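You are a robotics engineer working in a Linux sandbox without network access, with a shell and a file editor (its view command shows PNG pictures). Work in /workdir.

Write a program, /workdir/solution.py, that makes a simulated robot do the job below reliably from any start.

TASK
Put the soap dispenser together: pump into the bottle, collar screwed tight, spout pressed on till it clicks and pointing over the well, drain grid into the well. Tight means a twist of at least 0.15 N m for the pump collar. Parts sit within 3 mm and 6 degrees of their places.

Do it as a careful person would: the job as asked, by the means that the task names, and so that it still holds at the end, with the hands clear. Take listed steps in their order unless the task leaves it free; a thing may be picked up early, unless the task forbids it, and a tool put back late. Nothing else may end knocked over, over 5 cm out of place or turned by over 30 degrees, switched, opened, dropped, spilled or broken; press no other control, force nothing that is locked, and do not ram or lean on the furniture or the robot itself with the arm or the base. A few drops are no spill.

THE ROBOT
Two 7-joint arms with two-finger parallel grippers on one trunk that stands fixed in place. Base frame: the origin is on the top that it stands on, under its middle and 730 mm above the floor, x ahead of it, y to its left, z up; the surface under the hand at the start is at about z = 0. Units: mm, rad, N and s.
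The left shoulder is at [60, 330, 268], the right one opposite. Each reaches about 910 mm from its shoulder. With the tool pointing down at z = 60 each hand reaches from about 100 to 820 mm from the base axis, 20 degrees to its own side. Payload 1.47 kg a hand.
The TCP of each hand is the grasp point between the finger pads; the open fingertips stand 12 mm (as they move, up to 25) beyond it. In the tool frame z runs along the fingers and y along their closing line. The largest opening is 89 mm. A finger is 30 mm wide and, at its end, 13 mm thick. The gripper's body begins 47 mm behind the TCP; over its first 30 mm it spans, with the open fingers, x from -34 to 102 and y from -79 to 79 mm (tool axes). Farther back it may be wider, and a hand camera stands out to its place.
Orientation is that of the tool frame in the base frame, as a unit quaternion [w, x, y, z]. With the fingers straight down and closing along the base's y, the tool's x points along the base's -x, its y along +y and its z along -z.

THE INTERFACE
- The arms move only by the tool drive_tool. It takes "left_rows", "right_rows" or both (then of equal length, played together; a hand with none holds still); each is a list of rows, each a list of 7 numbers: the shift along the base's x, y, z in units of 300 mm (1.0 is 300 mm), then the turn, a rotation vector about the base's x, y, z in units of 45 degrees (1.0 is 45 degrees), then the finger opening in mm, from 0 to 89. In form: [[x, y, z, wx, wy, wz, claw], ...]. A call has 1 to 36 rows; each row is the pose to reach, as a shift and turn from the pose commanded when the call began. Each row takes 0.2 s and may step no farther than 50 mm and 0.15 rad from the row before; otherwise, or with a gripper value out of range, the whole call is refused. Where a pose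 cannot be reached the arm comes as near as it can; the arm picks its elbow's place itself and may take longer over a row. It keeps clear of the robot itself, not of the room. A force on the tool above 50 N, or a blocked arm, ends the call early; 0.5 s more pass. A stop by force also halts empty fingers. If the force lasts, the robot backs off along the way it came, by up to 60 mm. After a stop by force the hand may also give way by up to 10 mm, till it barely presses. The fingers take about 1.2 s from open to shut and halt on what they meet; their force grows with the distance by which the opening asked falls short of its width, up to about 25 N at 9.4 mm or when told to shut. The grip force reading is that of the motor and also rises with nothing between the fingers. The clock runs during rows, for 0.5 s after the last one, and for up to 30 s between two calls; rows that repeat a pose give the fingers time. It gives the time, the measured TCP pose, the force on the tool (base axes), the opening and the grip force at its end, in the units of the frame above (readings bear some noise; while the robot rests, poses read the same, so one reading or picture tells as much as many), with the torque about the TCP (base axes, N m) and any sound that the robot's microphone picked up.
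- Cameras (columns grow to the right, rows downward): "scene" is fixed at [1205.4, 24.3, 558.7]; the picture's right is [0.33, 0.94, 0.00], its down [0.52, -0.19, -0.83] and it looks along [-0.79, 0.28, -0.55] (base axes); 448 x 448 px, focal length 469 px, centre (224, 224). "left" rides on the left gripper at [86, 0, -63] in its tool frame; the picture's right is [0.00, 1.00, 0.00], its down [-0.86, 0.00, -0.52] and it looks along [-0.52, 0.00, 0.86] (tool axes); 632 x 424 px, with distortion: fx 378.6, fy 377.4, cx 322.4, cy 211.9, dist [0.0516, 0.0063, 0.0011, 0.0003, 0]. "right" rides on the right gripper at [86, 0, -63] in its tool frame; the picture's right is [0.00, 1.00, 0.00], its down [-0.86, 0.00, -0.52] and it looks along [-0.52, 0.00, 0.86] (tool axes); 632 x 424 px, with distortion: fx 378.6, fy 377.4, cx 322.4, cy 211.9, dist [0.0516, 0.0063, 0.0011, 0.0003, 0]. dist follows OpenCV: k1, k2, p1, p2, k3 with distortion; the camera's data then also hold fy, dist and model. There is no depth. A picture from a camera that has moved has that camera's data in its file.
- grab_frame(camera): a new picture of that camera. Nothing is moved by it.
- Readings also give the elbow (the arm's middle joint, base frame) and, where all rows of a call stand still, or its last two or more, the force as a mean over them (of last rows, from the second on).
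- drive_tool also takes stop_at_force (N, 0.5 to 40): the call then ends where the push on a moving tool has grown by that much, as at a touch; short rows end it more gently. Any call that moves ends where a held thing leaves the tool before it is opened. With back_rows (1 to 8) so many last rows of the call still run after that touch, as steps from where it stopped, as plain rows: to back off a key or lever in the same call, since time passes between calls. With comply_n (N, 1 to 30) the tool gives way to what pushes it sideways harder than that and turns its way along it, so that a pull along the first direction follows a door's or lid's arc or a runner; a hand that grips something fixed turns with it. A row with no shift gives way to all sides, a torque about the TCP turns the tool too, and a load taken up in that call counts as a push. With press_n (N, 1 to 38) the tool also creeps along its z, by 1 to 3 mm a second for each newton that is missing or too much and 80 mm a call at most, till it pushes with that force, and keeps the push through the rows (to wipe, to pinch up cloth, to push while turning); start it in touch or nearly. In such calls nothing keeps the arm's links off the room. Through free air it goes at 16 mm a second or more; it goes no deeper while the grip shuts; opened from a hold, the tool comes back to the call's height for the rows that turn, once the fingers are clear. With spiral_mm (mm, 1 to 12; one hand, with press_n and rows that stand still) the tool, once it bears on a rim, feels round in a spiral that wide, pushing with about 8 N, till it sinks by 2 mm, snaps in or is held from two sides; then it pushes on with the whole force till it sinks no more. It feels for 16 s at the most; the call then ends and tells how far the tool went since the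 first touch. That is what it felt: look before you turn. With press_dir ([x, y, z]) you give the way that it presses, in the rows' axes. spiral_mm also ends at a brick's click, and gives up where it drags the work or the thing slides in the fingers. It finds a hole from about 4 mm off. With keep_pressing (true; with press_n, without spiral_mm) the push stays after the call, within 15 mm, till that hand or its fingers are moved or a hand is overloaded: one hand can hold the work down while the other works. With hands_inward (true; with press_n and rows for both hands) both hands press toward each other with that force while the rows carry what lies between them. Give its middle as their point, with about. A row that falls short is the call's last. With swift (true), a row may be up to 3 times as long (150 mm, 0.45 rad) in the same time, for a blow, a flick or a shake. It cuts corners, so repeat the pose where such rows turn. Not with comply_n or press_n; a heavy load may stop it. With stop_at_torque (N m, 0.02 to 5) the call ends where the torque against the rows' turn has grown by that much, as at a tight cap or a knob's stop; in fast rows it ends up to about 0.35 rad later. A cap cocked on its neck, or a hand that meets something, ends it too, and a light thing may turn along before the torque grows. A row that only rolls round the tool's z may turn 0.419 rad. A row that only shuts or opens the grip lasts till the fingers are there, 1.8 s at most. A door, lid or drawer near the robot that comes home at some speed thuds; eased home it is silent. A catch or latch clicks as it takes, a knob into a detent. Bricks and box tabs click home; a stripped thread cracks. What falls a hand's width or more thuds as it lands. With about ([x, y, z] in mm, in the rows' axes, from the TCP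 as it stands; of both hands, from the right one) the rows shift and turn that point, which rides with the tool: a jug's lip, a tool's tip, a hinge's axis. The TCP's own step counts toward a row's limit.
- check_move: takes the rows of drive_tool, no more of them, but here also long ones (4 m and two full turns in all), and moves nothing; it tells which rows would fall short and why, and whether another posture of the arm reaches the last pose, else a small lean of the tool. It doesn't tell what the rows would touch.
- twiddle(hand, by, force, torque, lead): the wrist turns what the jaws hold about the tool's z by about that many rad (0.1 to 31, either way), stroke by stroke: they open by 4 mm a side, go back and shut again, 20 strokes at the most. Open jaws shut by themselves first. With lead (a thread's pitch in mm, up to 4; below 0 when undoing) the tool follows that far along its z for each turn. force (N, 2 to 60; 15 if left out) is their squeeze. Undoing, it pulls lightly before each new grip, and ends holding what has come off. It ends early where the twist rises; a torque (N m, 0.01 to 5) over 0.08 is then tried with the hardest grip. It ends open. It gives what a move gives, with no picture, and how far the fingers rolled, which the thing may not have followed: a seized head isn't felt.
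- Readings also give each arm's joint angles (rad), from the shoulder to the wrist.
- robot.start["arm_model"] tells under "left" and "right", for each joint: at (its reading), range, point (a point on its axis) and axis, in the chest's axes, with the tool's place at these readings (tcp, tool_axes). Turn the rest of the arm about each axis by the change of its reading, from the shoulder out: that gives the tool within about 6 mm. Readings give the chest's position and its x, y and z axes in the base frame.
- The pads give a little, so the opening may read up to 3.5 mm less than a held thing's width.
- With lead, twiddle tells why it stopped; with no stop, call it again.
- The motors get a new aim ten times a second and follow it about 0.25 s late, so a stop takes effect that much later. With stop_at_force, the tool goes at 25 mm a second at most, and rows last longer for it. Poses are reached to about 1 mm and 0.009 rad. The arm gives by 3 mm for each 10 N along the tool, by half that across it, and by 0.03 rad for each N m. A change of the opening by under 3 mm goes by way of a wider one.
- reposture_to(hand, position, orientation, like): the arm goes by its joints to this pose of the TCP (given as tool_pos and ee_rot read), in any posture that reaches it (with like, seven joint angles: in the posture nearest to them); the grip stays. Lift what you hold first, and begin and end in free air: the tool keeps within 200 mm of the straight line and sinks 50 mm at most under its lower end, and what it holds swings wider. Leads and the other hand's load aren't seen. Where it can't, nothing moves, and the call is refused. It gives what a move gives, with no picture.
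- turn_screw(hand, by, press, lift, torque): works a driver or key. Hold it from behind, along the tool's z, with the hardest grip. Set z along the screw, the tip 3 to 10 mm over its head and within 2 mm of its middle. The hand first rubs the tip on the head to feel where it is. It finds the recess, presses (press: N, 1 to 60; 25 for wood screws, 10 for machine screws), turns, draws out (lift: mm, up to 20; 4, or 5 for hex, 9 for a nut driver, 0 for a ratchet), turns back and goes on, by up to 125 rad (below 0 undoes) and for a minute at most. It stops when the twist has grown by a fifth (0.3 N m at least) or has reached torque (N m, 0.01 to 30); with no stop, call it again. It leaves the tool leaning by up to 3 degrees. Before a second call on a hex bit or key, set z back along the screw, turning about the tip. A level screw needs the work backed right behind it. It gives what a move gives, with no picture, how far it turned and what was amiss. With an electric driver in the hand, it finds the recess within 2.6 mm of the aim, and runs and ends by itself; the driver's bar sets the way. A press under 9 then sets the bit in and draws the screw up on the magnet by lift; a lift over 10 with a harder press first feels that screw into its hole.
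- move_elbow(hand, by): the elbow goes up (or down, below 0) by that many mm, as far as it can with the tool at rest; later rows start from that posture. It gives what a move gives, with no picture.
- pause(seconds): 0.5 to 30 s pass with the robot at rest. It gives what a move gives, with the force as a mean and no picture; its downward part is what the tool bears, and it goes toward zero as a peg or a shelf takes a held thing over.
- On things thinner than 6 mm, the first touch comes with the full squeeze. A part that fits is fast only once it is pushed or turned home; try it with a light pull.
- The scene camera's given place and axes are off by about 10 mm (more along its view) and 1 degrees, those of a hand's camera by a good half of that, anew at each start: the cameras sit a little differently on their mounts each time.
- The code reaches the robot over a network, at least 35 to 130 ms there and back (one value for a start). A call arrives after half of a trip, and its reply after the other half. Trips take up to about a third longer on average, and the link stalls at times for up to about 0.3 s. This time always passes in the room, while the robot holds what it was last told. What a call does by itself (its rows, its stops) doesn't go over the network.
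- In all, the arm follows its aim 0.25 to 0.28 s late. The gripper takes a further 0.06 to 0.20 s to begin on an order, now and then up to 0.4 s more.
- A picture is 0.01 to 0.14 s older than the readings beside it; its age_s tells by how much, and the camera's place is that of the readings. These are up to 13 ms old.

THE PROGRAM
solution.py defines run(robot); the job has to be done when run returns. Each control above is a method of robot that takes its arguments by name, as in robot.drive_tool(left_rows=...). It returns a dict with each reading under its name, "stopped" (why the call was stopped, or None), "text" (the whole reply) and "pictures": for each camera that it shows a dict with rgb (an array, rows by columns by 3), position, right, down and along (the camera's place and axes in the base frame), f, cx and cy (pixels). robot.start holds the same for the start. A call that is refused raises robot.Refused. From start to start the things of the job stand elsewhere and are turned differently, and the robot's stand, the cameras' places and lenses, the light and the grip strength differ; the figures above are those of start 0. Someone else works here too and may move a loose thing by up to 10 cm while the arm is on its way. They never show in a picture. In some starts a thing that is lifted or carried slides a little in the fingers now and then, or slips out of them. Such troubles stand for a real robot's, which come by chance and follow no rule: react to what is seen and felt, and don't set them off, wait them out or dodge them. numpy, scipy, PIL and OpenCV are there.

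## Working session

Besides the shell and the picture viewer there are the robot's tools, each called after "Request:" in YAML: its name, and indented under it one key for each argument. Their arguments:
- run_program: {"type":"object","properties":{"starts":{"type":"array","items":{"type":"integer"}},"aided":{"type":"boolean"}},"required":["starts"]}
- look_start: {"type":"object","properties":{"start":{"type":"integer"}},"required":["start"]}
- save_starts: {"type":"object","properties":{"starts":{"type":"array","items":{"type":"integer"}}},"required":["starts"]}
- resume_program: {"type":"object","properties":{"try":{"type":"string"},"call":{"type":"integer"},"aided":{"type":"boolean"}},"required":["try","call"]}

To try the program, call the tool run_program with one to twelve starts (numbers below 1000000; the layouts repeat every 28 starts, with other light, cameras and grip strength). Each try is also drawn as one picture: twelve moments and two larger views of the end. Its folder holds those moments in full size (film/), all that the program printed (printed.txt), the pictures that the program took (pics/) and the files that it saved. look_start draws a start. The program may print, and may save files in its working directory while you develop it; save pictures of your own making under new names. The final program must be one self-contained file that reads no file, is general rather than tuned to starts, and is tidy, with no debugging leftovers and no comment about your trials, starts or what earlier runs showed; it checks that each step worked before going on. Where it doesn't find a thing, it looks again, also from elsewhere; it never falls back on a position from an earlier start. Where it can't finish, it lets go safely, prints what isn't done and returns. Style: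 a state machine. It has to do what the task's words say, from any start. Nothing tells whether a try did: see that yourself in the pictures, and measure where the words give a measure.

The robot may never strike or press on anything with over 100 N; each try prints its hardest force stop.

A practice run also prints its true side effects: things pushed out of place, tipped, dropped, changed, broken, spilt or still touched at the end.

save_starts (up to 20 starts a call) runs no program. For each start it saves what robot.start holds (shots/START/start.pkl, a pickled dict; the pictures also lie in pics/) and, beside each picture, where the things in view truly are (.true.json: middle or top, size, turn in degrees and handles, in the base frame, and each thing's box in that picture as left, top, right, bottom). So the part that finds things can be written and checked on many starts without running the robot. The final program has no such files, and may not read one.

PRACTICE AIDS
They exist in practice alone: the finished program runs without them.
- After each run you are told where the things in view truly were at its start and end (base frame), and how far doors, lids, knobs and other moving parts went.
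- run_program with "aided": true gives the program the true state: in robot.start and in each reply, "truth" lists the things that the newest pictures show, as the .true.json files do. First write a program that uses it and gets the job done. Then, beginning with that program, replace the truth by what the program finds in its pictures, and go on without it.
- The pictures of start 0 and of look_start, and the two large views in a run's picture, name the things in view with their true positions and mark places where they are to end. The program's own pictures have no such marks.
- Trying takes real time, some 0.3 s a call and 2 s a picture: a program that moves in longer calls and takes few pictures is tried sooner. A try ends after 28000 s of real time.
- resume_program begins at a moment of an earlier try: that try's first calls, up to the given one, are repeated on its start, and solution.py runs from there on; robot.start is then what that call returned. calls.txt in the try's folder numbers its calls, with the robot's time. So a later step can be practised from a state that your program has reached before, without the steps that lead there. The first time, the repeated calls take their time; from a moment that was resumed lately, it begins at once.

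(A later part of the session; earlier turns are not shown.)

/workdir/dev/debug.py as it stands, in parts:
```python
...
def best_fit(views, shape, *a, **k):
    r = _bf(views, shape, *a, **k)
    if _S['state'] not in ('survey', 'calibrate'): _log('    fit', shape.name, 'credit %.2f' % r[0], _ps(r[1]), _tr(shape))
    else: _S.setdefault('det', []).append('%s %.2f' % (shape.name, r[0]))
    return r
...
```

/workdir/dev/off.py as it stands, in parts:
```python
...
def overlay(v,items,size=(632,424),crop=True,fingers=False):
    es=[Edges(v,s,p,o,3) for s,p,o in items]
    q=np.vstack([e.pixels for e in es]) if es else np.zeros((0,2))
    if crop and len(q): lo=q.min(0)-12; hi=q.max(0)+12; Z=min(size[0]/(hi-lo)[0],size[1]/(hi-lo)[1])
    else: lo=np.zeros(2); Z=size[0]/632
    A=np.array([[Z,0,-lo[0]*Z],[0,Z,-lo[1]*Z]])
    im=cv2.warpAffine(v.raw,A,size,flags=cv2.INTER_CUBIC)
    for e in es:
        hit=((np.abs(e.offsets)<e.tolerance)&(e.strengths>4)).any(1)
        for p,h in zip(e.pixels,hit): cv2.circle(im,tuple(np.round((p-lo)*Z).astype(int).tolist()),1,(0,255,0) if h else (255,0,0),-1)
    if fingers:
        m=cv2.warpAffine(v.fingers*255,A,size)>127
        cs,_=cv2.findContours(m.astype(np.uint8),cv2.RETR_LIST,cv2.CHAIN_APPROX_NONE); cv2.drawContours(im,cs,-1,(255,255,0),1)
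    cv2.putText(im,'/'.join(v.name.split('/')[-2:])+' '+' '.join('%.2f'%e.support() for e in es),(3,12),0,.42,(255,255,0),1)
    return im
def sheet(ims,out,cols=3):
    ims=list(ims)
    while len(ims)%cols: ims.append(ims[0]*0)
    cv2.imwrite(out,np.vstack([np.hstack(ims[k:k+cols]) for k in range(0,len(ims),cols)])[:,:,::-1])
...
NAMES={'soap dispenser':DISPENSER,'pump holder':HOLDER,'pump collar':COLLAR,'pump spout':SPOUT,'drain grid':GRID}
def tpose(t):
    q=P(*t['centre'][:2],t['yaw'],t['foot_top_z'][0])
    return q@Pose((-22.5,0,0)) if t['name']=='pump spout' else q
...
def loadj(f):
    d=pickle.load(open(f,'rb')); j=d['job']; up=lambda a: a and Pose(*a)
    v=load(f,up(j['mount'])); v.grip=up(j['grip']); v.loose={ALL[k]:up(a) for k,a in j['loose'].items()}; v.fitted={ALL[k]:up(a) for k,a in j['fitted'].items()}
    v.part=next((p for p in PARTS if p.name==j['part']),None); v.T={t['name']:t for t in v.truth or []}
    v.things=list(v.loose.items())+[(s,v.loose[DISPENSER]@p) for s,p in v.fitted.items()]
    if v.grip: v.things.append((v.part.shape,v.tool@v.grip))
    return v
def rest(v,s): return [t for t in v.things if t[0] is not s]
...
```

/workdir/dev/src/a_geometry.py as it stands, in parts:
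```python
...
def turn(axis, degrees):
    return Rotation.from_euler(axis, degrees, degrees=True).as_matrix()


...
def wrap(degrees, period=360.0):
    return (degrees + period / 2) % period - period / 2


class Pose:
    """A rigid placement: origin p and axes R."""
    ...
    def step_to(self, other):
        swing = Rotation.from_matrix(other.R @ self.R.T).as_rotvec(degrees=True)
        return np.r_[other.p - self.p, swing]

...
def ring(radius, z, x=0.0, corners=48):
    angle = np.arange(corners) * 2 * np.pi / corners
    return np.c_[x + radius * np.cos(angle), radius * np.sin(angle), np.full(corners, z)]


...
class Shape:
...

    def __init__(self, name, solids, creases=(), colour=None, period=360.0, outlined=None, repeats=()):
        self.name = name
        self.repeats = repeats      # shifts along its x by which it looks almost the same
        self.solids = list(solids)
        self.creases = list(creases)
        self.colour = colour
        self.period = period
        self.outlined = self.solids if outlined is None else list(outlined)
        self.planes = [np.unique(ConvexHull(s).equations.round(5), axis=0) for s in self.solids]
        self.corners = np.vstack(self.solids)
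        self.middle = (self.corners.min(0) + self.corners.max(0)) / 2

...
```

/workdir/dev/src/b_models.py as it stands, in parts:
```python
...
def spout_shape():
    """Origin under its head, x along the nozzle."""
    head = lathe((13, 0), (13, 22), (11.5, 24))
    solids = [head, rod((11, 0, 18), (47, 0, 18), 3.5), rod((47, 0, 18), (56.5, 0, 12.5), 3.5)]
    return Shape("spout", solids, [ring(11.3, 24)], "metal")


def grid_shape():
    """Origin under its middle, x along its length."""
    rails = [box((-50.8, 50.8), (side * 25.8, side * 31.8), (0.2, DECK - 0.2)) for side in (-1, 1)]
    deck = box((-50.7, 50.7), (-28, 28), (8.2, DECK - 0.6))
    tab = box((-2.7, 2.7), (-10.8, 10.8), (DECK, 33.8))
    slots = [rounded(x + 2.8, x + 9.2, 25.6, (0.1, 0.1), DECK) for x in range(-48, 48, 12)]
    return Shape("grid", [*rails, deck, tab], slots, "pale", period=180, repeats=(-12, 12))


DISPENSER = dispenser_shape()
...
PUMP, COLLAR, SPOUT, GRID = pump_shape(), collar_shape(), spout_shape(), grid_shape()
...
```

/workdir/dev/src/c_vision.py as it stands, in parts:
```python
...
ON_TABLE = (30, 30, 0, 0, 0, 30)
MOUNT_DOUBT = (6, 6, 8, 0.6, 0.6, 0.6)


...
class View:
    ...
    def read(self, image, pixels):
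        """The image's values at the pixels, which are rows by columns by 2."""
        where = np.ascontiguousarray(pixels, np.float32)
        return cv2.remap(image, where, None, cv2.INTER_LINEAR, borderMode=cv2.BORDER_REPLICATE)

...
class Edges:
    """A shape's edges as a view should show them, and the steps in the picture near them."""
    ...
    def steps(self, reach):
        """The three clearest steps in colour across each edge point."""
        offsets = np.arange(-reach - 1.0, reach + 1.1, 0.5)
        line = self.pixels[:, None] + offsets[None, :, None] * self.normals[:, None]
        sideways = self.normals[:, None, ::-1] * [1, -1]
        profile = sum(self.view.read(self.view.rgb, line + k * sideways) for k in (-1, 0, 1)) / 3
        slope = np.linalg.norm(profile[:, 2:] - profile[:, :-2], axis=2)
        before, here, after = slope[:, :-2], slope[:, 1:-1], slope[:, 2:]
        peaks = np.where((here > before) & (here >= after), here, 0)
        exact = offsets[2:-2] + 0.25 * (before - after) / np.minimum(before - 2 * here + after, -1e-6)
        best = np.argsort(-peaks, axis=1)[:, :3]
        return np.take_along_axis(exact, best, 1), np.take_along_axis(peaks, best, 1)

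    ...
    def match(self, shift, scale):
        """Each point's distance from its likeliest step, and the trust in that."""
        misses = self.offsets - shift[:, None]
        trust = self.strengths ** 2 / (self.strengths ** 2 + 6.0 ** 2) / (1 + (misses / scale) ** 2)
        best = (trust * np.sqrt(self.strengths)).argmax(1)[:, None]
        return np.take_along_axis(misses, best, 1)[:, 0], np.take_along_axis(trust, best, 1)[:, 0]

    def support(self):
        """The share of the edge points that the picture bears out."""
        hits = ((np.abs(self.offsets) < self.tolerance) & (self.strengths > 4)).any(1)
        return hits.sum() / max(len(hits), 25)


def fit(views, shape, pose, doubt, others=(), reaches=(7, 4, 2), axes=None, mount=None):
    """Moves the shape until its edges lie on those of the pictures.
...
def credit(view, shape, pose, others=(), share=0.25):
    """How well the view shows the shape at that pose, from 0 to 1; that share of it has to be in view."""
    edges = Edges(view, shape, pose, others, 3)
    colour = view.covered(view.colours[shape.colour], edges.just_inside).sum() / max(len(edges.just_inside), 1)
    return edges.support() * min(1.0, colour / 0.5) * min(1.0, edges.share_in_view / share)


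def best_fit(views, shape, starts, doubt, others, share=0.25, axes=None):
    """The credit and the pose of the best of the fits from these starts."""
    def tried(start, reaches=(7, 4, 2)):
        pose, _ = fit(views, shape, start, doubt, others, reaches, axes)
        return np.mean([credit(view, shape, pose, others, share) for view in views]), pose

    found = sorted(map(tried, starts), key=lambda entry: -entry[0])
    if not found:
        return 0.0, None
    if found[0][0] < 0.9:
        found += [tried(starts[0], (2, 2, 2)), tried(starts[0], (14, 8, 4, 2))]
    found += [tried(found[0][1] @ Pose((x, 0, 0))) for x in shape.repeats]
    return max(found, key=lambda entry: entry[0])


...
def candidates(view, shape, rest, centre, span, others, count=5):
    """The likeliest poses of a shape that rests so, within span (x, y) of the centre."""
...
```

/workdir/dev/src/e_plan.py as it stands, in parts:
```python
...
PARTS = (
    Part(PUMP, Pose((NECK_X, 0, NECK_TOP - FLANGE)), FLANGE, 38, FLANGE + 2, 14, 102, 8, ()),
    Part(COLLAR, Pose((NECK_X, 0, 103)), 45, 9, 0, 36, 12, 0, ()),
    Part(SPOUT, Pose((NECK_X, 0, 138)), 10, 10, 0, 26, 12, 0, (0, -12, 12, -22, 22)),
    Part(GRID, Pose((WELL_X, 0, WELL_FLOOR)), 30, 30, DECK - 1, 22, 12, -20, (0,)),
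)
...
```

```bash
cd /workdir; for s in 2 3; do grep -B1 "fit spout" runs/016_start$s/log.txt | grep -v "^--" | paste - - | sed 's/  */ /g; s/tilt 0.0//' | cut -c1-150 | head -22; done; cat > dev/u1.py <<'EOF'
exec(open('dev/off.py').read())
ims=[]
for st in (2,3,5,6):
  fs=sorted(glob.glob('runs/016_start%d/v*spout_pick.pkl'%st))
  for f in fs[:2]+(fs[-2:] if st in(2,3) else []):
    v=loadj(f); s=SPOUT
    p=tpose(v.T['pump spout'])
    c,q=best_fit([v],s,[p],ON_TABLE,rest(v,s))
    ims.append(overlay(v,[(s,q,rest(v,s))],size=(316,424)))
sheet(ims,'/tmp/a.png',4)
EOF
OMP_NUM_THREADS=1 python dev/u1.py
```

```text
 #87 look v26_spout_pick	 fit spout credit 0.62 [649.6 121.89 0. ] yaw 76.1  TRUE [650.32 121.99] z[0.0, 24.0] yaw 78.0 tilt 0
 #89 look v27_spout_pick	 fit spout credit 0.59 [649.86 121.97 0. ] yaw 76.3  TRUE [650.32 121.99] z[0.0, 24.0] yaw 78.0 tilt 0
 #97 look v30_spout_pick	 fit spout credit 0.68 [649.81 121.82 0. ] yaw 76.0  TRUE [650.32 121.99] z[0.0, 24.0] yaw 78.0 tilt 0
 #99 look v31_spout_pick	 fit spout credit 0.58 [649.93 121.77 0. ] yaw 76.2  TRUE [650.32 121.99] z[0.0, 24.0] yaw 78.0 tilt 0
 #107 look v34_spout_pick	 fit spout credit 0.65 [649.96 121.78 0. ] yaw 76.1  TRUE [650.32 121.99] z[0.0, 24.0] yaw 78.0 tilt 0
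 #109 look v35_spout_pick	 fit spout credit 0.59 [650.06 121.94 0. ] yaw 76.3  TRUE [650.32 121.99] z[0.0, 24.0] yaw 78.0 tilt 0
 #117 look v38_spout_pick	 fit spout credit 0.64 [650.01 121.9 0. ] yaw 76.0  TRUE [650.32 121.99] z[0.0, 24.0] yaw 78.0 tilt 0
 #119 look v39_spout_pick	 fit spout credit 0.57 [649.8 122.05 0. ] yaw 76.3  TRUE [650.32 121.99] z[0.0, 24.0] yaw 78.0 tilt 0
 #127 look v42_spout_pick	 fit spout credit 0.62 [649.71 122.06 0. ] yaw 76.1  TRUE [650.32 121.99] z[0.0, 24.0] yaw 78.0 tilt 0
 #129 look v43_spout_pick	 fit spout credit 0.62 [649.85 121.89 0. ] yaw 76.1  TRUE [650.32 121.99] z[0.0, 24.0] yaw 78.0 tilt 0
 #136 look v44_spout_align	 fit spout credit 0.87 [602.96 249.37 157.97] yaw 79.8 tilt 0.5 TRUE [603.26 248.67] z[158.0, 182.0] yaw 83.0 tilt 0
 fit dispenser credit 0.86 [611.5 306.67 0. ] yaw 80.9  TRUE [612. 306.] z[0.0, 105.0] yaw 81.0 tilt 0	 fit spout credit 0.74 [602.52 248.96 138.61] y
 #85 look v26_spout_pick	 fit spout credit 0.59 [637.64 160.73 0. ] yaw 70.5  TRUE [638.05 160.6 ] z[0.0, 24.0] yaw 72.0 tilt 0
 #92 look v29_spout_pick	 fit spout credit 0.56 [637.93 161.08 0. ] yaw 70.5  TRUE [638.05 160.6 ] z[0.0, 24.0] yaw 72.0 tilt 0
 #99 look v32_spout_pick	 fit spout credit 0.58 [637.61 160.86 0. ] yaw 70.5  TRUE [638.05 160.6 ] z[0.0, 24.0] yaw 72.0 tilt 0
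 #106 look v35_spout_pick	 fit spout credit 0.55 [637.73 160.7 0. ] yaw 70.5  TRUE [638.05 160.6 ] z[0.0, 24.0] yaw 72.0 tilt 0
 #113 look v38_spout_pick	 fit spout credit 0.56 [637.61 160.74 0. ] yaw 70.6  TRUE [638.05 160.6 ] z[0.0, 24.0] yaw 72.0 tilt 0
 #120 look v41_spout_pick	 fit spout credit 0.57 [637.61 161.07 0. ] yaw 70.6  TRUE [638.05 160.6 ] z[0.0, 24.0] yaw 72.0 tilt 0
 #127 look v44_spout_pick	 fit spout credit 0.58 [637.57 160.86 0. ] yaw 70.5  TRUE [638.05 160.6 ] z[0.0, 24.0] yaw 72.0 tilt 0
 #134 look v47_spout_pick	 fit spout credit 0.55 [637.84 161.02 0. ] yaw 70.8  TRUE [638.05 160.6 ] z[0.0, 24.0] yaw 72.0 tilt 0
 #141 look v50_spout_pick	 fit spout credit 0.55 [637.5 160.82 0. ] yaw 70.5  TRUE [638.05 160.6 ] z[0.0, 24.0] yaw 72.0 tilt 0
 #148 look v53_spout_pick	 fit spout credit 0.62 [637.74 160.82 0. ] yaw 70.5  TRUE [638.05 160.6 ] z[0.0, 24.0] yaw 72.0 tilt 0
 #150 look v54_spout_pick	 fit spout credit 0.56 [636.78 160.77 0. ] yaw 69.7  TRUE [638.05 160.6 ] z[0.0, 24.0] yaw 72.0 tilt 0
 #158 look v57_spout_pick	 fit spout credit 0.61 [637.52 160.73 0. ] yaw 70.5  TRUE [638.05 160.6 ] z[0.0, 24.0] yaw 72.0 tilt 0
 #160 look v58_spout_pick	 fit spout credit 0.61 [636.25 160.47 0. ] yaw 68.7  TRUE [638.05 160.6 ] z[0.0, 24.0] yaw 72.0 tilt 0
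 #167 look v59_spout_align	 fit spout credit 0.68 [618.29 289.86 158.81] yaw 86.0 tilt 0.7 TRUE [619. 291.5] z[158.0, 183.0] yaw 90.0 tilt 0
 fit dispenser credit 0.88 [623.23 347.49 0. ] yaw 87.1  TRUE [623. 348.] z[0.0, 105.0] yaw 87.0 tilt 0	 fit spout credit 0.83 [620.42 289.23 138.81] 
 fit dispenser credit 0.87 [623.1 347.55 0. ] yaw 87.1  TRUE [623. 348.] z[0.0, 105.0] yaw 87.0 tilt 0	 fit spout credit 0.86 [620.3 289.14 138.94] ya
 fit dispenser credit 0.84 [623.25 347.48 0. ] yaw 87.1  TRUE [623. 348.] z[0.0, 105.0] yaw 87.0 tilt 0	 fit spout credit 0.84 [620.45 289.29 139.03] 
 fit dispenser credit 0.83 [623.19 347.45 0. ] yaw 87.1  TRUE [623. 348.] z[0.0, 105.0] yaw 87.0 tilt 0	 fit spout credit 0.85 [620.31 289.08 138.77] 
```

View /tmp/a.png

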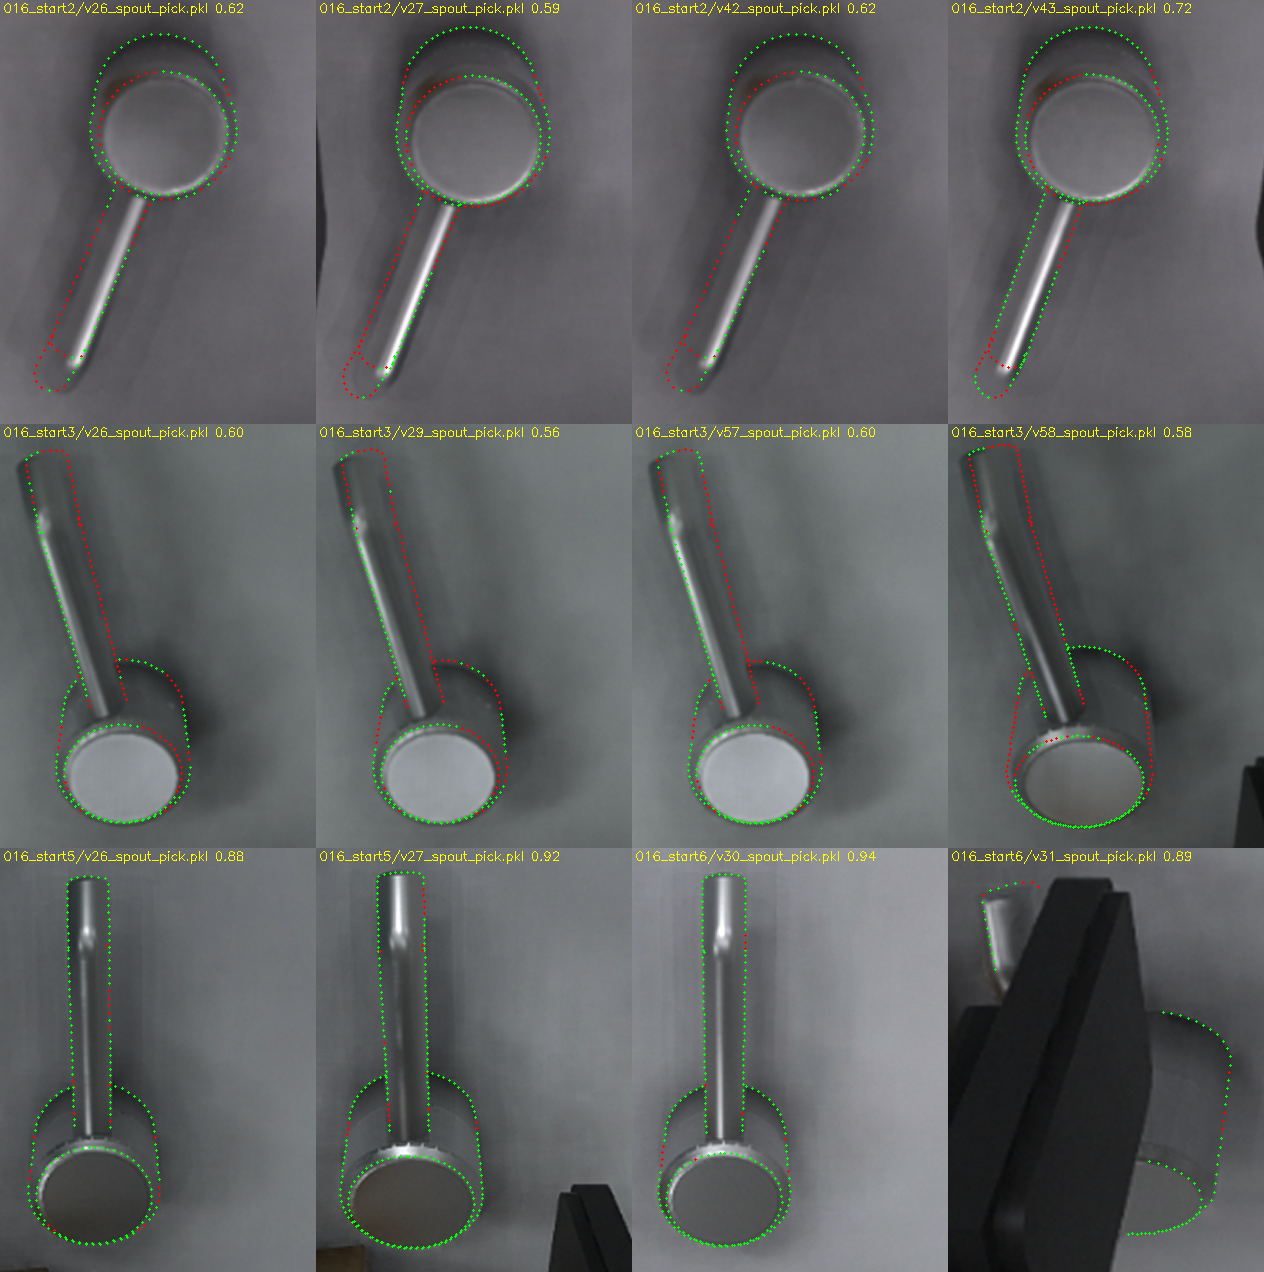

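```bash
cd /workdir; python - <<'EOF'
C='dev/src/c_vision.py'
s=open(C).read()
s=s.replace("MOUNT_DOUBT = (6, 6, 8, 0.6, 0.6, 0.6)","MOUNT_DOUBT = (6, 6, 8, 0.6, 0.6, 0.6)\nFAINT, HALF, SIDE, POW = 4, 6, (-1, 0, 1), 0.5")
s=s.replace("for k in (-1, 0, 1)) / 3","for k in SIDE) / len(SIDE)").replace("+ 6.0 ** 2)","+ HALF ** 2)").replace("np.sqrt(self.strengths)","self.strengths ** POW").replace("(self.strengths > 4)","(self.strengths > FAINT)")
open(C,'w').write(s)
EOF
cat > dev/u5.py <<'EOF'
exec(open('dev/off.py').read())
data=[]
for st in sorted(glob.glob('runs/01[46]_start*')):
    for kind,n in (('spout_pick',2),('spout_pick',-1),('spout_align',1),('spout_carry',1),('spout_inspect',2),('spout_survey',2)):
        fs=sorted(glob.glob(st+'/v*%s.pkl'%kind)); fs=fs[:n] if n>0 else (fs[n:] if len(fs)>2 else [])
        for f in fs:
            v=loadj(f); t=v.T.get('pump spout')
            if not t or t['tilt']>4 or SPOUT not in dict(v.things): continue
            p=dict(v.things)[SPOUT]; tp=tpose(t)
            if np.linalg.norm(p.p-tp.p)>8 or Edges(v,SPOUT,p,rest(v,SPOUT),3).share_in_view<.6: continue
            data.append((v,p,tp,kind[6:10]))
print(len(data))
def run(tag,polish):
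    out={}
    for v,p,tp,kind in data:
        doubt=ON_TABLE if kind in('pick','surv') else (2,2,3,2,2,10); o=rest(v,SPOUT)
        c,q=best_fit([v],SPOUT,[p],doubt,o)
        for _ in range(polish):
            res=[(c,q)]
            for y in (-4,-2,2,4):
                r=fit([v],SPOUT,q@Pose(R=turn('z',y)),doubt,o,(2,1.5))[0]; res.append((credit(v,SPOUT,r,o),r))
            c,q=max(res,key=lambda e:e[0])
        out.setdefault(kind.replace('carr','alig'),[]).append((c,abs(wrap(q.yaw-tp.yaw)),np.linalg.norm((q.p-tp.p)[:2])))
    print(tag,polish,' | '.join('%s c%.2f/%.2f y%.1f/%.1f p%.1f'%(k,a[:,0].mean(),a[:,0].min(),a[:,1].mean(),a[:,1].max(),a[:,2].mean()) for k,a in ((k,np.array(a)) for k,a in sorted(out.items()))),flush=True)
for FAINT,HALF,SIDE,POW in ((4,6,(-1,0,1),.5),(2.5,3,(-1,0,1),.5),(2.5,3,(-2,-1,0,1,2),.2),(2,2,(-3,-1.5,0,1.5,3),.1)):
    for pol in (0,1): run((FAINT,HALF,len(SIDE),POW),pol)
EOF
OMP_NUM_THREADS=1 timeout 570 python dev/u5.py
```

```text
44
(4, 6, 3, 0.5) 0 alig c0.86/0.68 y1.2/4.1 p1.1 | insp c0.80/0.63 y2.1/5.5 p0.9 | pick c0.74/0.56 y1.0/3.3 p0.9 | surv c0.84/0.77 y0.7/2.4 p0.7
(4, 6, 3, 0.5) 1 alig c0.93/0.91 y0.2/0.5 p1.0 | insp c0.84/0.67 y1.7/7.8 p0.9 | pick c0.77/0.57 y0.4/1.0 p0.9 | surv c0.84/0.79 y1.0/4.5 p0.7
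(2.5, 3, 3, 0.5) 0 alig c0.89/0.74 y1.2/3.9 p1.1 | insp c0.83/0.64 y2.1/5.5 p1.1 | pick c0.81/0.63 y0.8/2.9 p0.9 | surv c0.85/0.80 y0.8/2.4 p0.7
(2.5, 3, 3, 0.5) 1 alig c0.94/0.93 y0.2/0.5 p0.9 | insp c0.86/0.70 y1.5/7.6 p1.1 | pick c0.84/0.68 y0.3/1.0 p0.9 | surv c0.86/0.80 y1.3/4.5 p0.7
(2.5, 3, 5, 0.2) 0 alig c0.89/0.75 y0.9/2.8 p0.9 | insp c0.83/0.65 y2.1/5.2 p1.1 | pick c0.81/0.64 y0.8/2.9 p1.0 | surv c0.86/0.80 y0.5/1.4 p0.7
(2.5, 3, 5, 0.2) 1 alig c0.93/0.90 y0.2/0.5 p0.9 | insp c0.85/0.69 y1.3/7.2 p1.0 | pick c0.84/0.69 y0.4/2.0 p1.0 | surv c0.87/0.81 y0.5/1.1 p0.7
(2, 2, 5, 0.1) 0 alig c0.91/0.77 y0.9/2.8 p0.9 | insp c0.83/0.63 y2.5/8.4 p1.1 | pick c0.83/0.62 y0.7/1.9 p1.0 | surv c0.85/0.74 y0.6/1.5 p0.7
(2, 2, 5, 0.1) 1 alig c0.95/0.91 y0.2/0.5 p0.9 | insp c0.86/0.68 y2.3/13.5 p1.0 | pick c0.86/0.76 y0.3/0.8 p1.0 | surv c0.87/0.81 y0.6/1.5 p0.7
```

```bash
cd /workdir; python - <<'EOF'
def sub(f,a,b,n=1):
    s=open(f).read(); assert s.count(a)>=1,(f,a); open(f,'w').write(s.replace(a,b) if n==0 else s.replace(a,b,n))
A='dev/src/a_geometry.py'; B='dev/src/b_models.py'; C='dev/src/c_vision.py'
sub(C,"\nFAINT, HALF, SIDE, POW = 4, 6, (-1, 0, 1), 0.5","\nFAINTEST = 2.5      # the least step in colour that counts as an edge")
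sub(C,"for k in SIDE) / len(SIDE)","for k in range(-2, 3)) / 5"); sub(C,"HALF ** 2","FAINTEST ** 2"); sub(C,"** POW","** 0.2"); sub(C,"> FAINT)","> FAINTEST)")
sub(C,"found += [tried(found[0][1] @ Pose((x, 0, 0))) for x in shape.repeats]\n    return max(found, key=lambda entry: entry[0])",
"""best = max(found, key=lambda entry: entry[0])
    return max([best] + [tried(best[1] @ alike, (2, 1.5)) for alike in shape.alikes], key=lambda entry: entry[0])""")
sub(A,"repeats=()):","alikes=()):"); sub(A,"self.repeats = repeats      # shifts along its x by which it looks almost the same","self.alikes = alikes        # moves after which it looks almost the same")
sub(B,"repeats=(-12, 12))","alikes=[Pose((x, 0, 0)) for x in (-12, 12)])")
sub(B,'[ring(11.3, 24)], "metal")','[ring(11.3, 24)], "metal",\n                 alikes=[Pose(R=turn("z", yaw)) for yaw in (-4, -2, 2, 4)])')
sub('dev/off.py',"(e.strengths>4)","(e.strengths>FAINTEST)")
EOF
cat > dev/u6.py <<'EOF'
exec(open('dev/off.py').read())
# two-view inspections
for st in sorted(glob.glob('runs/016_start*')):
  for part in PARTS:
    fs=sorted(glob.glob(st+'/v*%s_inspect.pkl'%part.name))[:2]
    if len(fs)<2: continue
    vs=[loadj(f) for f in fs]; v=vs[1]; s=part.shape
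    cd,d=best_fit(vs,DISPENSER,[v.loose[DISPENSER]],ON_TABLE,rest(v,DISPENSER)); 
    c,q=best_fit(vs,s,[dict(v.things)[s]],(2,2,3,2,2,10 if s.period else 0),rest(v,s)); t=v.T[NM[s]]; tp=tpose(t); td=tpose(v.T['soap dispenser'])
    print(st[-1],part.name,'disp %.2f'%cd,(d.p-td.p)[:2],'%.1f'%(d.yaw-td.yaw),'| %.2f'%c,q.p-tp.p,'yaw %.1f tilt %.1f'%(wrap(q.yaw-tp.yaw,s.period) if s.period else 0,q.tilt))
EOF
cat > dev/u7.py <<'EOF'
exec(open('dev/off.py').read())
# detector: true and best false credit
import collections; R=collections.defaultdict(list)
for st in sorted(glob.glob(sys.argv[1])):
    for f in sorted(glob.glob(st+'/v*pump_survey.pkl'))[:2]:
        v=loadj(f); T={}
        for g in sorted(glob.glob(st+'/v*pump_survey.pkl'))[:2]: T.update(loadj(g).T)
        oth=[]; cy=v.tool.p[1]
        for name in ('soap dispenser','pump holder','drain grid','pump collar','pump spout'):
            sh=NAMES[name]; good,bad=[0],[0]
            for q in candidates(v,sh,Pose(),(650,cy),(170,280),oth):
                q,_=fit([v],sh,q,ON_TABLE,oth); e=tpose(T[name]).step_to(q); c=credit(v,sh,q,oth,.5)
                if np.hypot(*e[:2])<3 and (sh.period==0 or abs(wrap(e[5],sh.period))<5): good.append(c)
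                elif np.hypot(*e[:2])>20: bad.append(c)
            R[name].append((max(good),max(bad))); oth.append((sh,tpose(T[name])))
for k,a in R.items(): a=np.array(a); print(k,'\n true',a[:,0].reshape(-1,2).max(1),'\n false',a[:,1])
EOF
export OMP_NUM_THREADS=1; (timeout 500 python dev/u6.py > /tmp/u6.txt &  timeout 500 python dev/u7.py 'runs/016_start*' > /tmp/u7.txt; wait); cat /tmp/u6.txt /tmp/u7.txt
```

```text
0 pump disp 0.90 [-0.29 -0.15] 0.4 | 0.93 [-0.62  0.41  0.69] yaw 0.0 tilt 0.3
0 collar disp 0.93 [0.22 0.04] 0.7 | 0.84 [-0.    0.12  0.09] yaw 0.0 tilt 0.2
1 pump disp 0.97 [-0.44 -0.15] 0.4 | 0.91 [0.13 0.37 0.92] yaw 0.0 tilt 0.2
1 collar disp 0.98 [-0.54  0.25] 0.0 | 0.92 [-0.39 -0.08  0.37] yaw 0.0 tilt 0.3
1 spout disp 0.96 [-0.5   0.18] -0.1 | 0.82 [-0.11  0.66  0.89] yaw -0.4 tilt 0.1
2 pump disp 0.91 [-0.63 -0.32] 0.6 | 0.93 [0.02 0.34 0.24] yaw 0.0 tilt 0.3
2 collar disp 0.90 [-0.43  0.68] 0.3 | 0.86 [-0.24 -0.32  0.13] yaw 0.0 tilt 0.3
2 spout disp 0.89 [-0.13  0.64] -0.4 | 0.83 [-0.03 -0.44  0.71] yaw -0.1 tilt 0.5
2 grid disp 0.88 [-0.4   0.74] -0.2 | 0.97 [-0.22  0.63 -0.11] yaw 0.4 tilt 0.8
3 pump disp 0.91 [-0.   -0.03] -0.3 | 0.94 [-0.24 -0.64  1.27] yaw 0.0 tilt 0.1
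3 collar disp 0.88 [-0.86 -0.33] -0.2 | 0.85 [ 0.14 -0.07  0.93] yaw 0.0 tilt 0.7
3 spout disp 0.89 [ 0.22 -0.51] 0.1 | 0.82 [ 0.15 -0.28  0.71] yaw 0.3 tilt 0.8
5 pump disp 0.90 [-0.28 -0.25] 0.5 | 0.96 [0.05 0.22 0.91] yaw 0.0 tilt 0.1
5 collar disp 0.94 [-0.06  0.31] 0.3 | 0.94 [0.47 0.38 0.54] yaw 0.0 tilt 0.2
5 spout disp 0.94 [-1.07  0.1 ] -0.1 | 0.88 [-0.64 -0.54 -0.03] yaw -0.3 tilt 0.9
5 grid disp 0.94 [-0.77 -0.07] -0.3 | 0.98 [-0.19  0.3  -0.36] yaw -0.3 tilt 0.8
6 pump disp 0.96 [0.02 0.09] -0.4 | 0.94 [-0.35 -0.38  0.52] yaw 0.0 tilt 0.2
6 collar disp 0.93 [0.31 0.04] -0.4 | 0.91 [-0.07  0.12  0.35] yaw 0.0 tilt 0.5
soap dispenser 
 true [0.99 0.98 1.   0.98 1.   1.  ] 
 false [0.66 0.7  0.51 0.69 0.65 0.64 0.45 0.58 0.61 0.58 0.42 0.63]
pump holder 
 true [0.99 0.96 1.   0.91 1.   0.97] 
 false [0.38 0.4  0.38 0.14 0.18 0.   0.11 0.59 0.22 0.   0.31 0.2 ]
drain grid 
 true [0.99 1.   0.94 1.   0.9  1.  ] 
 false [0.55 0.42 0.78 0.6  0.76 0.42 0.33 0.6  0.56 0.42 0.37 0.64]
pump collar 
 true [1.   1.   1.   0.98 1.   1.  ] 
 false [0.26 0.21 0.07 0.08 0.36 0.24 0.29 0.18 0.59 0.22 0.04 0.16]
pump spout 
 true [0.88 0.88 0.92 0.86 0.86 0.97] 
 false [0.55 0.42 0.49 0.54 0.58 0.51 0.45 0.5  0.7  0.52 0.49 0.58]
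```

```bash
cd /workdir; ls; ls dev dev/src; wc -l dev/src/*; cat dev/build.sh; cat dev/src/a_geometry.py dev/src/b_models.py
```

```text
__pycache__
dev
pics
runs
shots
solution.py
start0
dev:
a.png
b.png
b1.png
b2.png
b3.png
b4.png
base.py
build.sh
cal13.pkl
debug.py
debug_survey.py
disp.pkl
lg.sh
m0.png
m1.py
m12.png
m1b.py
m2.py
m24.png
m3.py
m4.py
m5.py
m6.py
meas.py
mont.py
off.py
old
src
summary.py
t1.py
t10.py
t2.py
t3.py
t4.py
t5.py
t6.py
t7.py
t8.py
t9.py
u1.py
u2.py
u3.py
u4.py
u5.py
u6.py
u7.py
x1.py

dev/src:
a_geometry.py
b_models.py
c_vision.py
d_arm.py
e_plan.py
f_job.py
  135 dev/src/a_geometry.py
   80 dev/src/b_models.py
  288 dev/src/c_vision.py
  154 dev/src/d_arm.py
  151 dev/src/e_plan.py
  352 dev/src/f_job.py
 1160 total
#!/bin/bash
cd /workdir
cat dev/src/[a-y]_*.py > solution.py
[ "$1" = debug ] && cat dev/debug.py >> solution.py
[ -n "$2" ] && cat $2 >> solution.py
python -m py_compile solution.py && wc -l solution.py
"""Assembles the soap dispenser with the left arm: pump, collar, spout, drain grid.

Every part is a small model of convex solids whose edges are fitted to the pictures of the
hand camera. Units are mm, N and degrees unless a name says otherwise.
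"""
import dataclasses
import functools
import itertools

import cv2
import numpy as np
from scipy.spatial import ConvexHull
from scipy.spatial.transform import Rotation

UP = np.array([0.0, 0.0, 1.0])


# ---------------------------------------------------------------------------- geometry

def turn(axis, degrees):
    return Rotation.from_euler(axis, degrees, degrees=True).as_matrix()


def spin(vector):
    return cv2.Rodrigues(np.radians(vector))[0]


def wrap(degrees, period=360.0):
    return (degrees + period / 2) % period - period / 2


class Pose:
    """A rigid placement: origin p and axes R."""

    def __init__(self, p=(0, 0, 0), R=None):
        self.p = np.array(p, float)
        self.R = np.eye(3) if R is None else np.array(R, float)

    def __matmul__(self, other):
        if isinstance(other, Pose):
            return Pose(self.p + self.R @ other.p, self.R @ other.R)
        return np.asarray(other, float) @ self.R.T + self.p

    def inv(self):
        return Pose(-self.R.T @ self.p, self.R.T)

    def shifted(self, by):
        return Pose(self.p + by, self.R)

    def nudged(self, step):
        """Shifted by step[:3] and turned about its origin by the rotation vector step[3:]."""
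        return Pose(self.p + step[:3], spin(step[3:]) @ self.R)

    def step_to(self, other):
        swing = Rotation.from_matrix(other.R @ self.R.T).as_rotvec(degrees=True)
        return np.r_[other.p - self.p, swing]

    @property
    def yaw(self):
        return np.degrees(np.arctan2(self.R[1, 0], self.R[0, 0]))

    @property
    def tilt(self):
        return np.degrees(np.arccos(np.clip(self.R[2, 2], -1, 1)))


def ring(radius, z, x=0.0, corners=48):
    angle = np.arange(corners) * 2 * np.pi / corners
    return np.c_[x + radius * np.cos(angle), radius * np.sin(angle), np.full(corners, z)]


def lathe(*profile, x=0.0):
    return np.vstack([ring(radius, z, x) for radius, z in profile])


def box(xs, ys, zs):
    return np.array(list(itertools.product(xs, ys, zs)), float)


def rod(start, end, radius):
    """A round bar whose axis lies in the xz plane."""
    along = np.subtract(end, start) / np.linalg.norm(np.subtract(end, start))
    rim = ring(radius, 0, corners=16) @ np.array([[0, 1, 0], np.cross(along, [0, 1, 0]), along])
    return np.vstack([rim + start, rim + end])


def rounded(x0, x1, half, radii, z, inset=0.0):
    """A rectangle with rounded corners; radii are those at x0 and at x1."""
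    back, front = radii
    centres = [(x1 - front, half - front, front), (x0 + back, half - back, back),
               (x0 + back, back - half, back), (x1 - front, front - half, front)]
    arcs = []
    for quarter, (x, y, radius) in enumerate(centres):
        angle = (quarter + np.linspace(0, 1, 6)) * np.pi / 2
        arcs.append(np.c_[x + (radius - inset) * np.cos(angle),
                          y + (radius - inset) * np.sin(angle), np.full(6, z)])
    return np.vstack(arcs)


class Shape:
    """Convex solids, closed creases on them, and the colour of the thing."""

    def __init__(self, name, solids, creases=(), colour=None, period=360.0, outlined=None, alikes=()):
        self.name = name
        self.alikes = alikes        # moves after which it looks almost the same
        self.solids = list(solids)
        self.creases = list(creases)
        self.colour = colour
        self.period = period
        self.outlined = self.solids if outlined is None else list(outlined)
        self.planes = [np.unique(ConvexHull(s).equations.round(5), axis=0) for s in self.solids]
        self.corners = np.vstack(self.solids)
        self.middle = (self.corners.min(0) + self.corners.max(0)) / 2

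    def hides(self, points, eye, skin=0.4):
        """Which of the points are hidden from the eye, all in the shape's frame."""
        hidden = np.zeros(len(points), bool)
        for planes in self.planes:
            height = planes[:, :3] @ eye + planes[:, 3] + skin
            rate = (points - eye) @ planes[:, :3].T
            crossing = -height / np.where(np.abs(rate) < 1e-9, 1e-9, rate)
            enter = np.where(rate < 0, crossing, 0).max(1)
            leave = np.where(rate >= 0, crossing, 1).min(1)
            hidden |= enter < np.minimum(leave, 1)
        return hidden

    def cloud(self):
        """Points spread over its surface."""
        spans = [np.linspace(low, high, int((high - low) / 7) + 2)
                 for low, high in zip(self.corners.min(0), self.corners.max(0))]
        points = box(*spans)
        height = np.min([(points @ p[:, :3].T + p[:, 3]).max(1) for p in self.planes], axis=0)
        return np.vstack([points[(height > -6) & (height < 1)], self.corners[::3]])


# ---------------------------------------------------------------------------- the things

NECK_X, NECK_TOP = -58.0, 105.0
WELL_X, WELL_FLOOR, WELL_RIM = 38.2, 8.0, 38.0
FLANGE, PUMP_LENGTH = 90.0, 133.0
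HOLDER_TOP = 96.0
DECK = 12.0
PITCH = 3.0


def dispenser_shape():
    """Origin under the middle of its plate, x from the bottle to the well."""
    plate = np.vstack([rounded(-103, 103, 45, (22, 11.7), z, inset)
                       for z, inset in ((1.5, 0), (6.5, 0), (8, 1.5))])
    well = np.vstack([rounded(-21, 97.5, 40.2, (8.3, 8.3), z, inset)
                      for z, inset in ((8, 0), (WELL_RIM - 2, 0), (WELL_RIM - 0.6, 0.6), (WELL_RIM, 2))])
    bottle = lathe((38.6, 8), (38.6, 78), (37.4, 80.5), (13, 92), x=NECK_X)
    neck = lathe((13, 90), (13, NECK_TOP - 0.5), x=NECK_X)
    x, y = (well[:, :2] - (WELL_X, 0)).T
    walls = [np.vstack([well[side], box(np.add(xs, WELL_X), ys, (WELL_FLOOR, WELL_RIM))])
             for side, xs, ys in ((x > 54, (54,), (-35, 35)), (x < -54, (-54,), (-35, 35)),
                                  (y > 35, (-54, 54), (35,)), (y < -35, (-54, 54), (-35,)))]
    return Shape("dispenser", [plate, bottle, neck, *walls], [ring(9.45, NECK_TOP, NECK_X)], "teal",
                 outlined=[plate, well, bottle, neck])


def pump_shape():
    """Origin at the foot of its tube."""
    solids = [lathe((3, 0), (3, 56)), lathe((3, 54), (8, 60), (8, FLANGE)),
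              lathe((13, FLANGE), (13, FLANGE + 2)), lathe((7, FLANGE + 2), (7, 110)),
              lathe((5.5, 110), (5.5, 122)), lathe((4, 122), (4, 132), (3, PUMP_LENGTH))]
    return Shape("pump", solids, colour="pale", period=0)


def collar_shape():
    """Origin in the middle of its open side."""
    body = lathe((18, 0.5), (18, 13), (16.5, 17))
    return Shape("collar", [body], [ring(7.45, 17)], "black", period=0)


def spout_shape():
    """Origin under its head, x along the nozzle."""
    head = lathe((13, 0), (13, 22), (11.5, 24))
    solids = [head, rod((11, 0, 18), (47, 0, 18), 3.5), rod((47, 0, 18), (56.5, 0, 12.5), 3.5)]
    return Shape("spout", solids, [ring(11.3, 24)], "metal",
                 alikes=[Pose(R=turn("z", yaw)) for yaw in (-4, -2, 2, 4)])


def grid_shape():
    """Origin under its middle, x along its length."""
    rails = [box((-50.8, 50.8), (side * 25.8, side * 31.8), (0.2, DECK - 0.2)) for side in (-1, 1)]
    deck = box((-50.7, 50.7), (-28, 28), (8.2, DECK - 0.6))
    tab = box((-2.7, 2.7), (-10.8, 10.8), (DECK, 33.8))
    slots = [rounded(x + 2.8, x + 9.2, 25.6, (0.1, 0.1), DECK) for x in range(-48, 48, 12)]
    return Shape("grid", [*rails, deck, tab], slots, "pale", period=180, alikes=[Pose((x, 0, 0)) for x in (-12, 12)])


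DISPENSER = dispenser_shape()
HOLDER = Shape("holder", [box((-30, 30), (-30, 30), (0, HOLDER_TOP))],
               [rounded(-30, 30, 30, (0.1, 0.1), HOLDER_TOP)], "wood", period=90)
PUMP, COLLAR, SPOUT, GRID = pump_shape(), collar_shape(), spout_shape(), grid_shape()


# ---------------------------------------------------------------------------- the hand

def fingertip(gap):
    """How far the fingertips stand beyond the TCP at this opening."""
    return np.sqrt(55 ** 2 - (gap / 2 - 9) ** 2) - 30


def finger_boxes(gap):
    tip = fingertip(gap)
    boxes = []
    for side in (-1, 1):
        inner = side * gap / 2
        boxes += [((-15, 15), (inner, inner + side * 6.5), (tip - 45, tip - 0.5)),
                  ((-14, 14), (inner, inner + side * 13), (tip - 60, tip - 16))]
    return boxes
```

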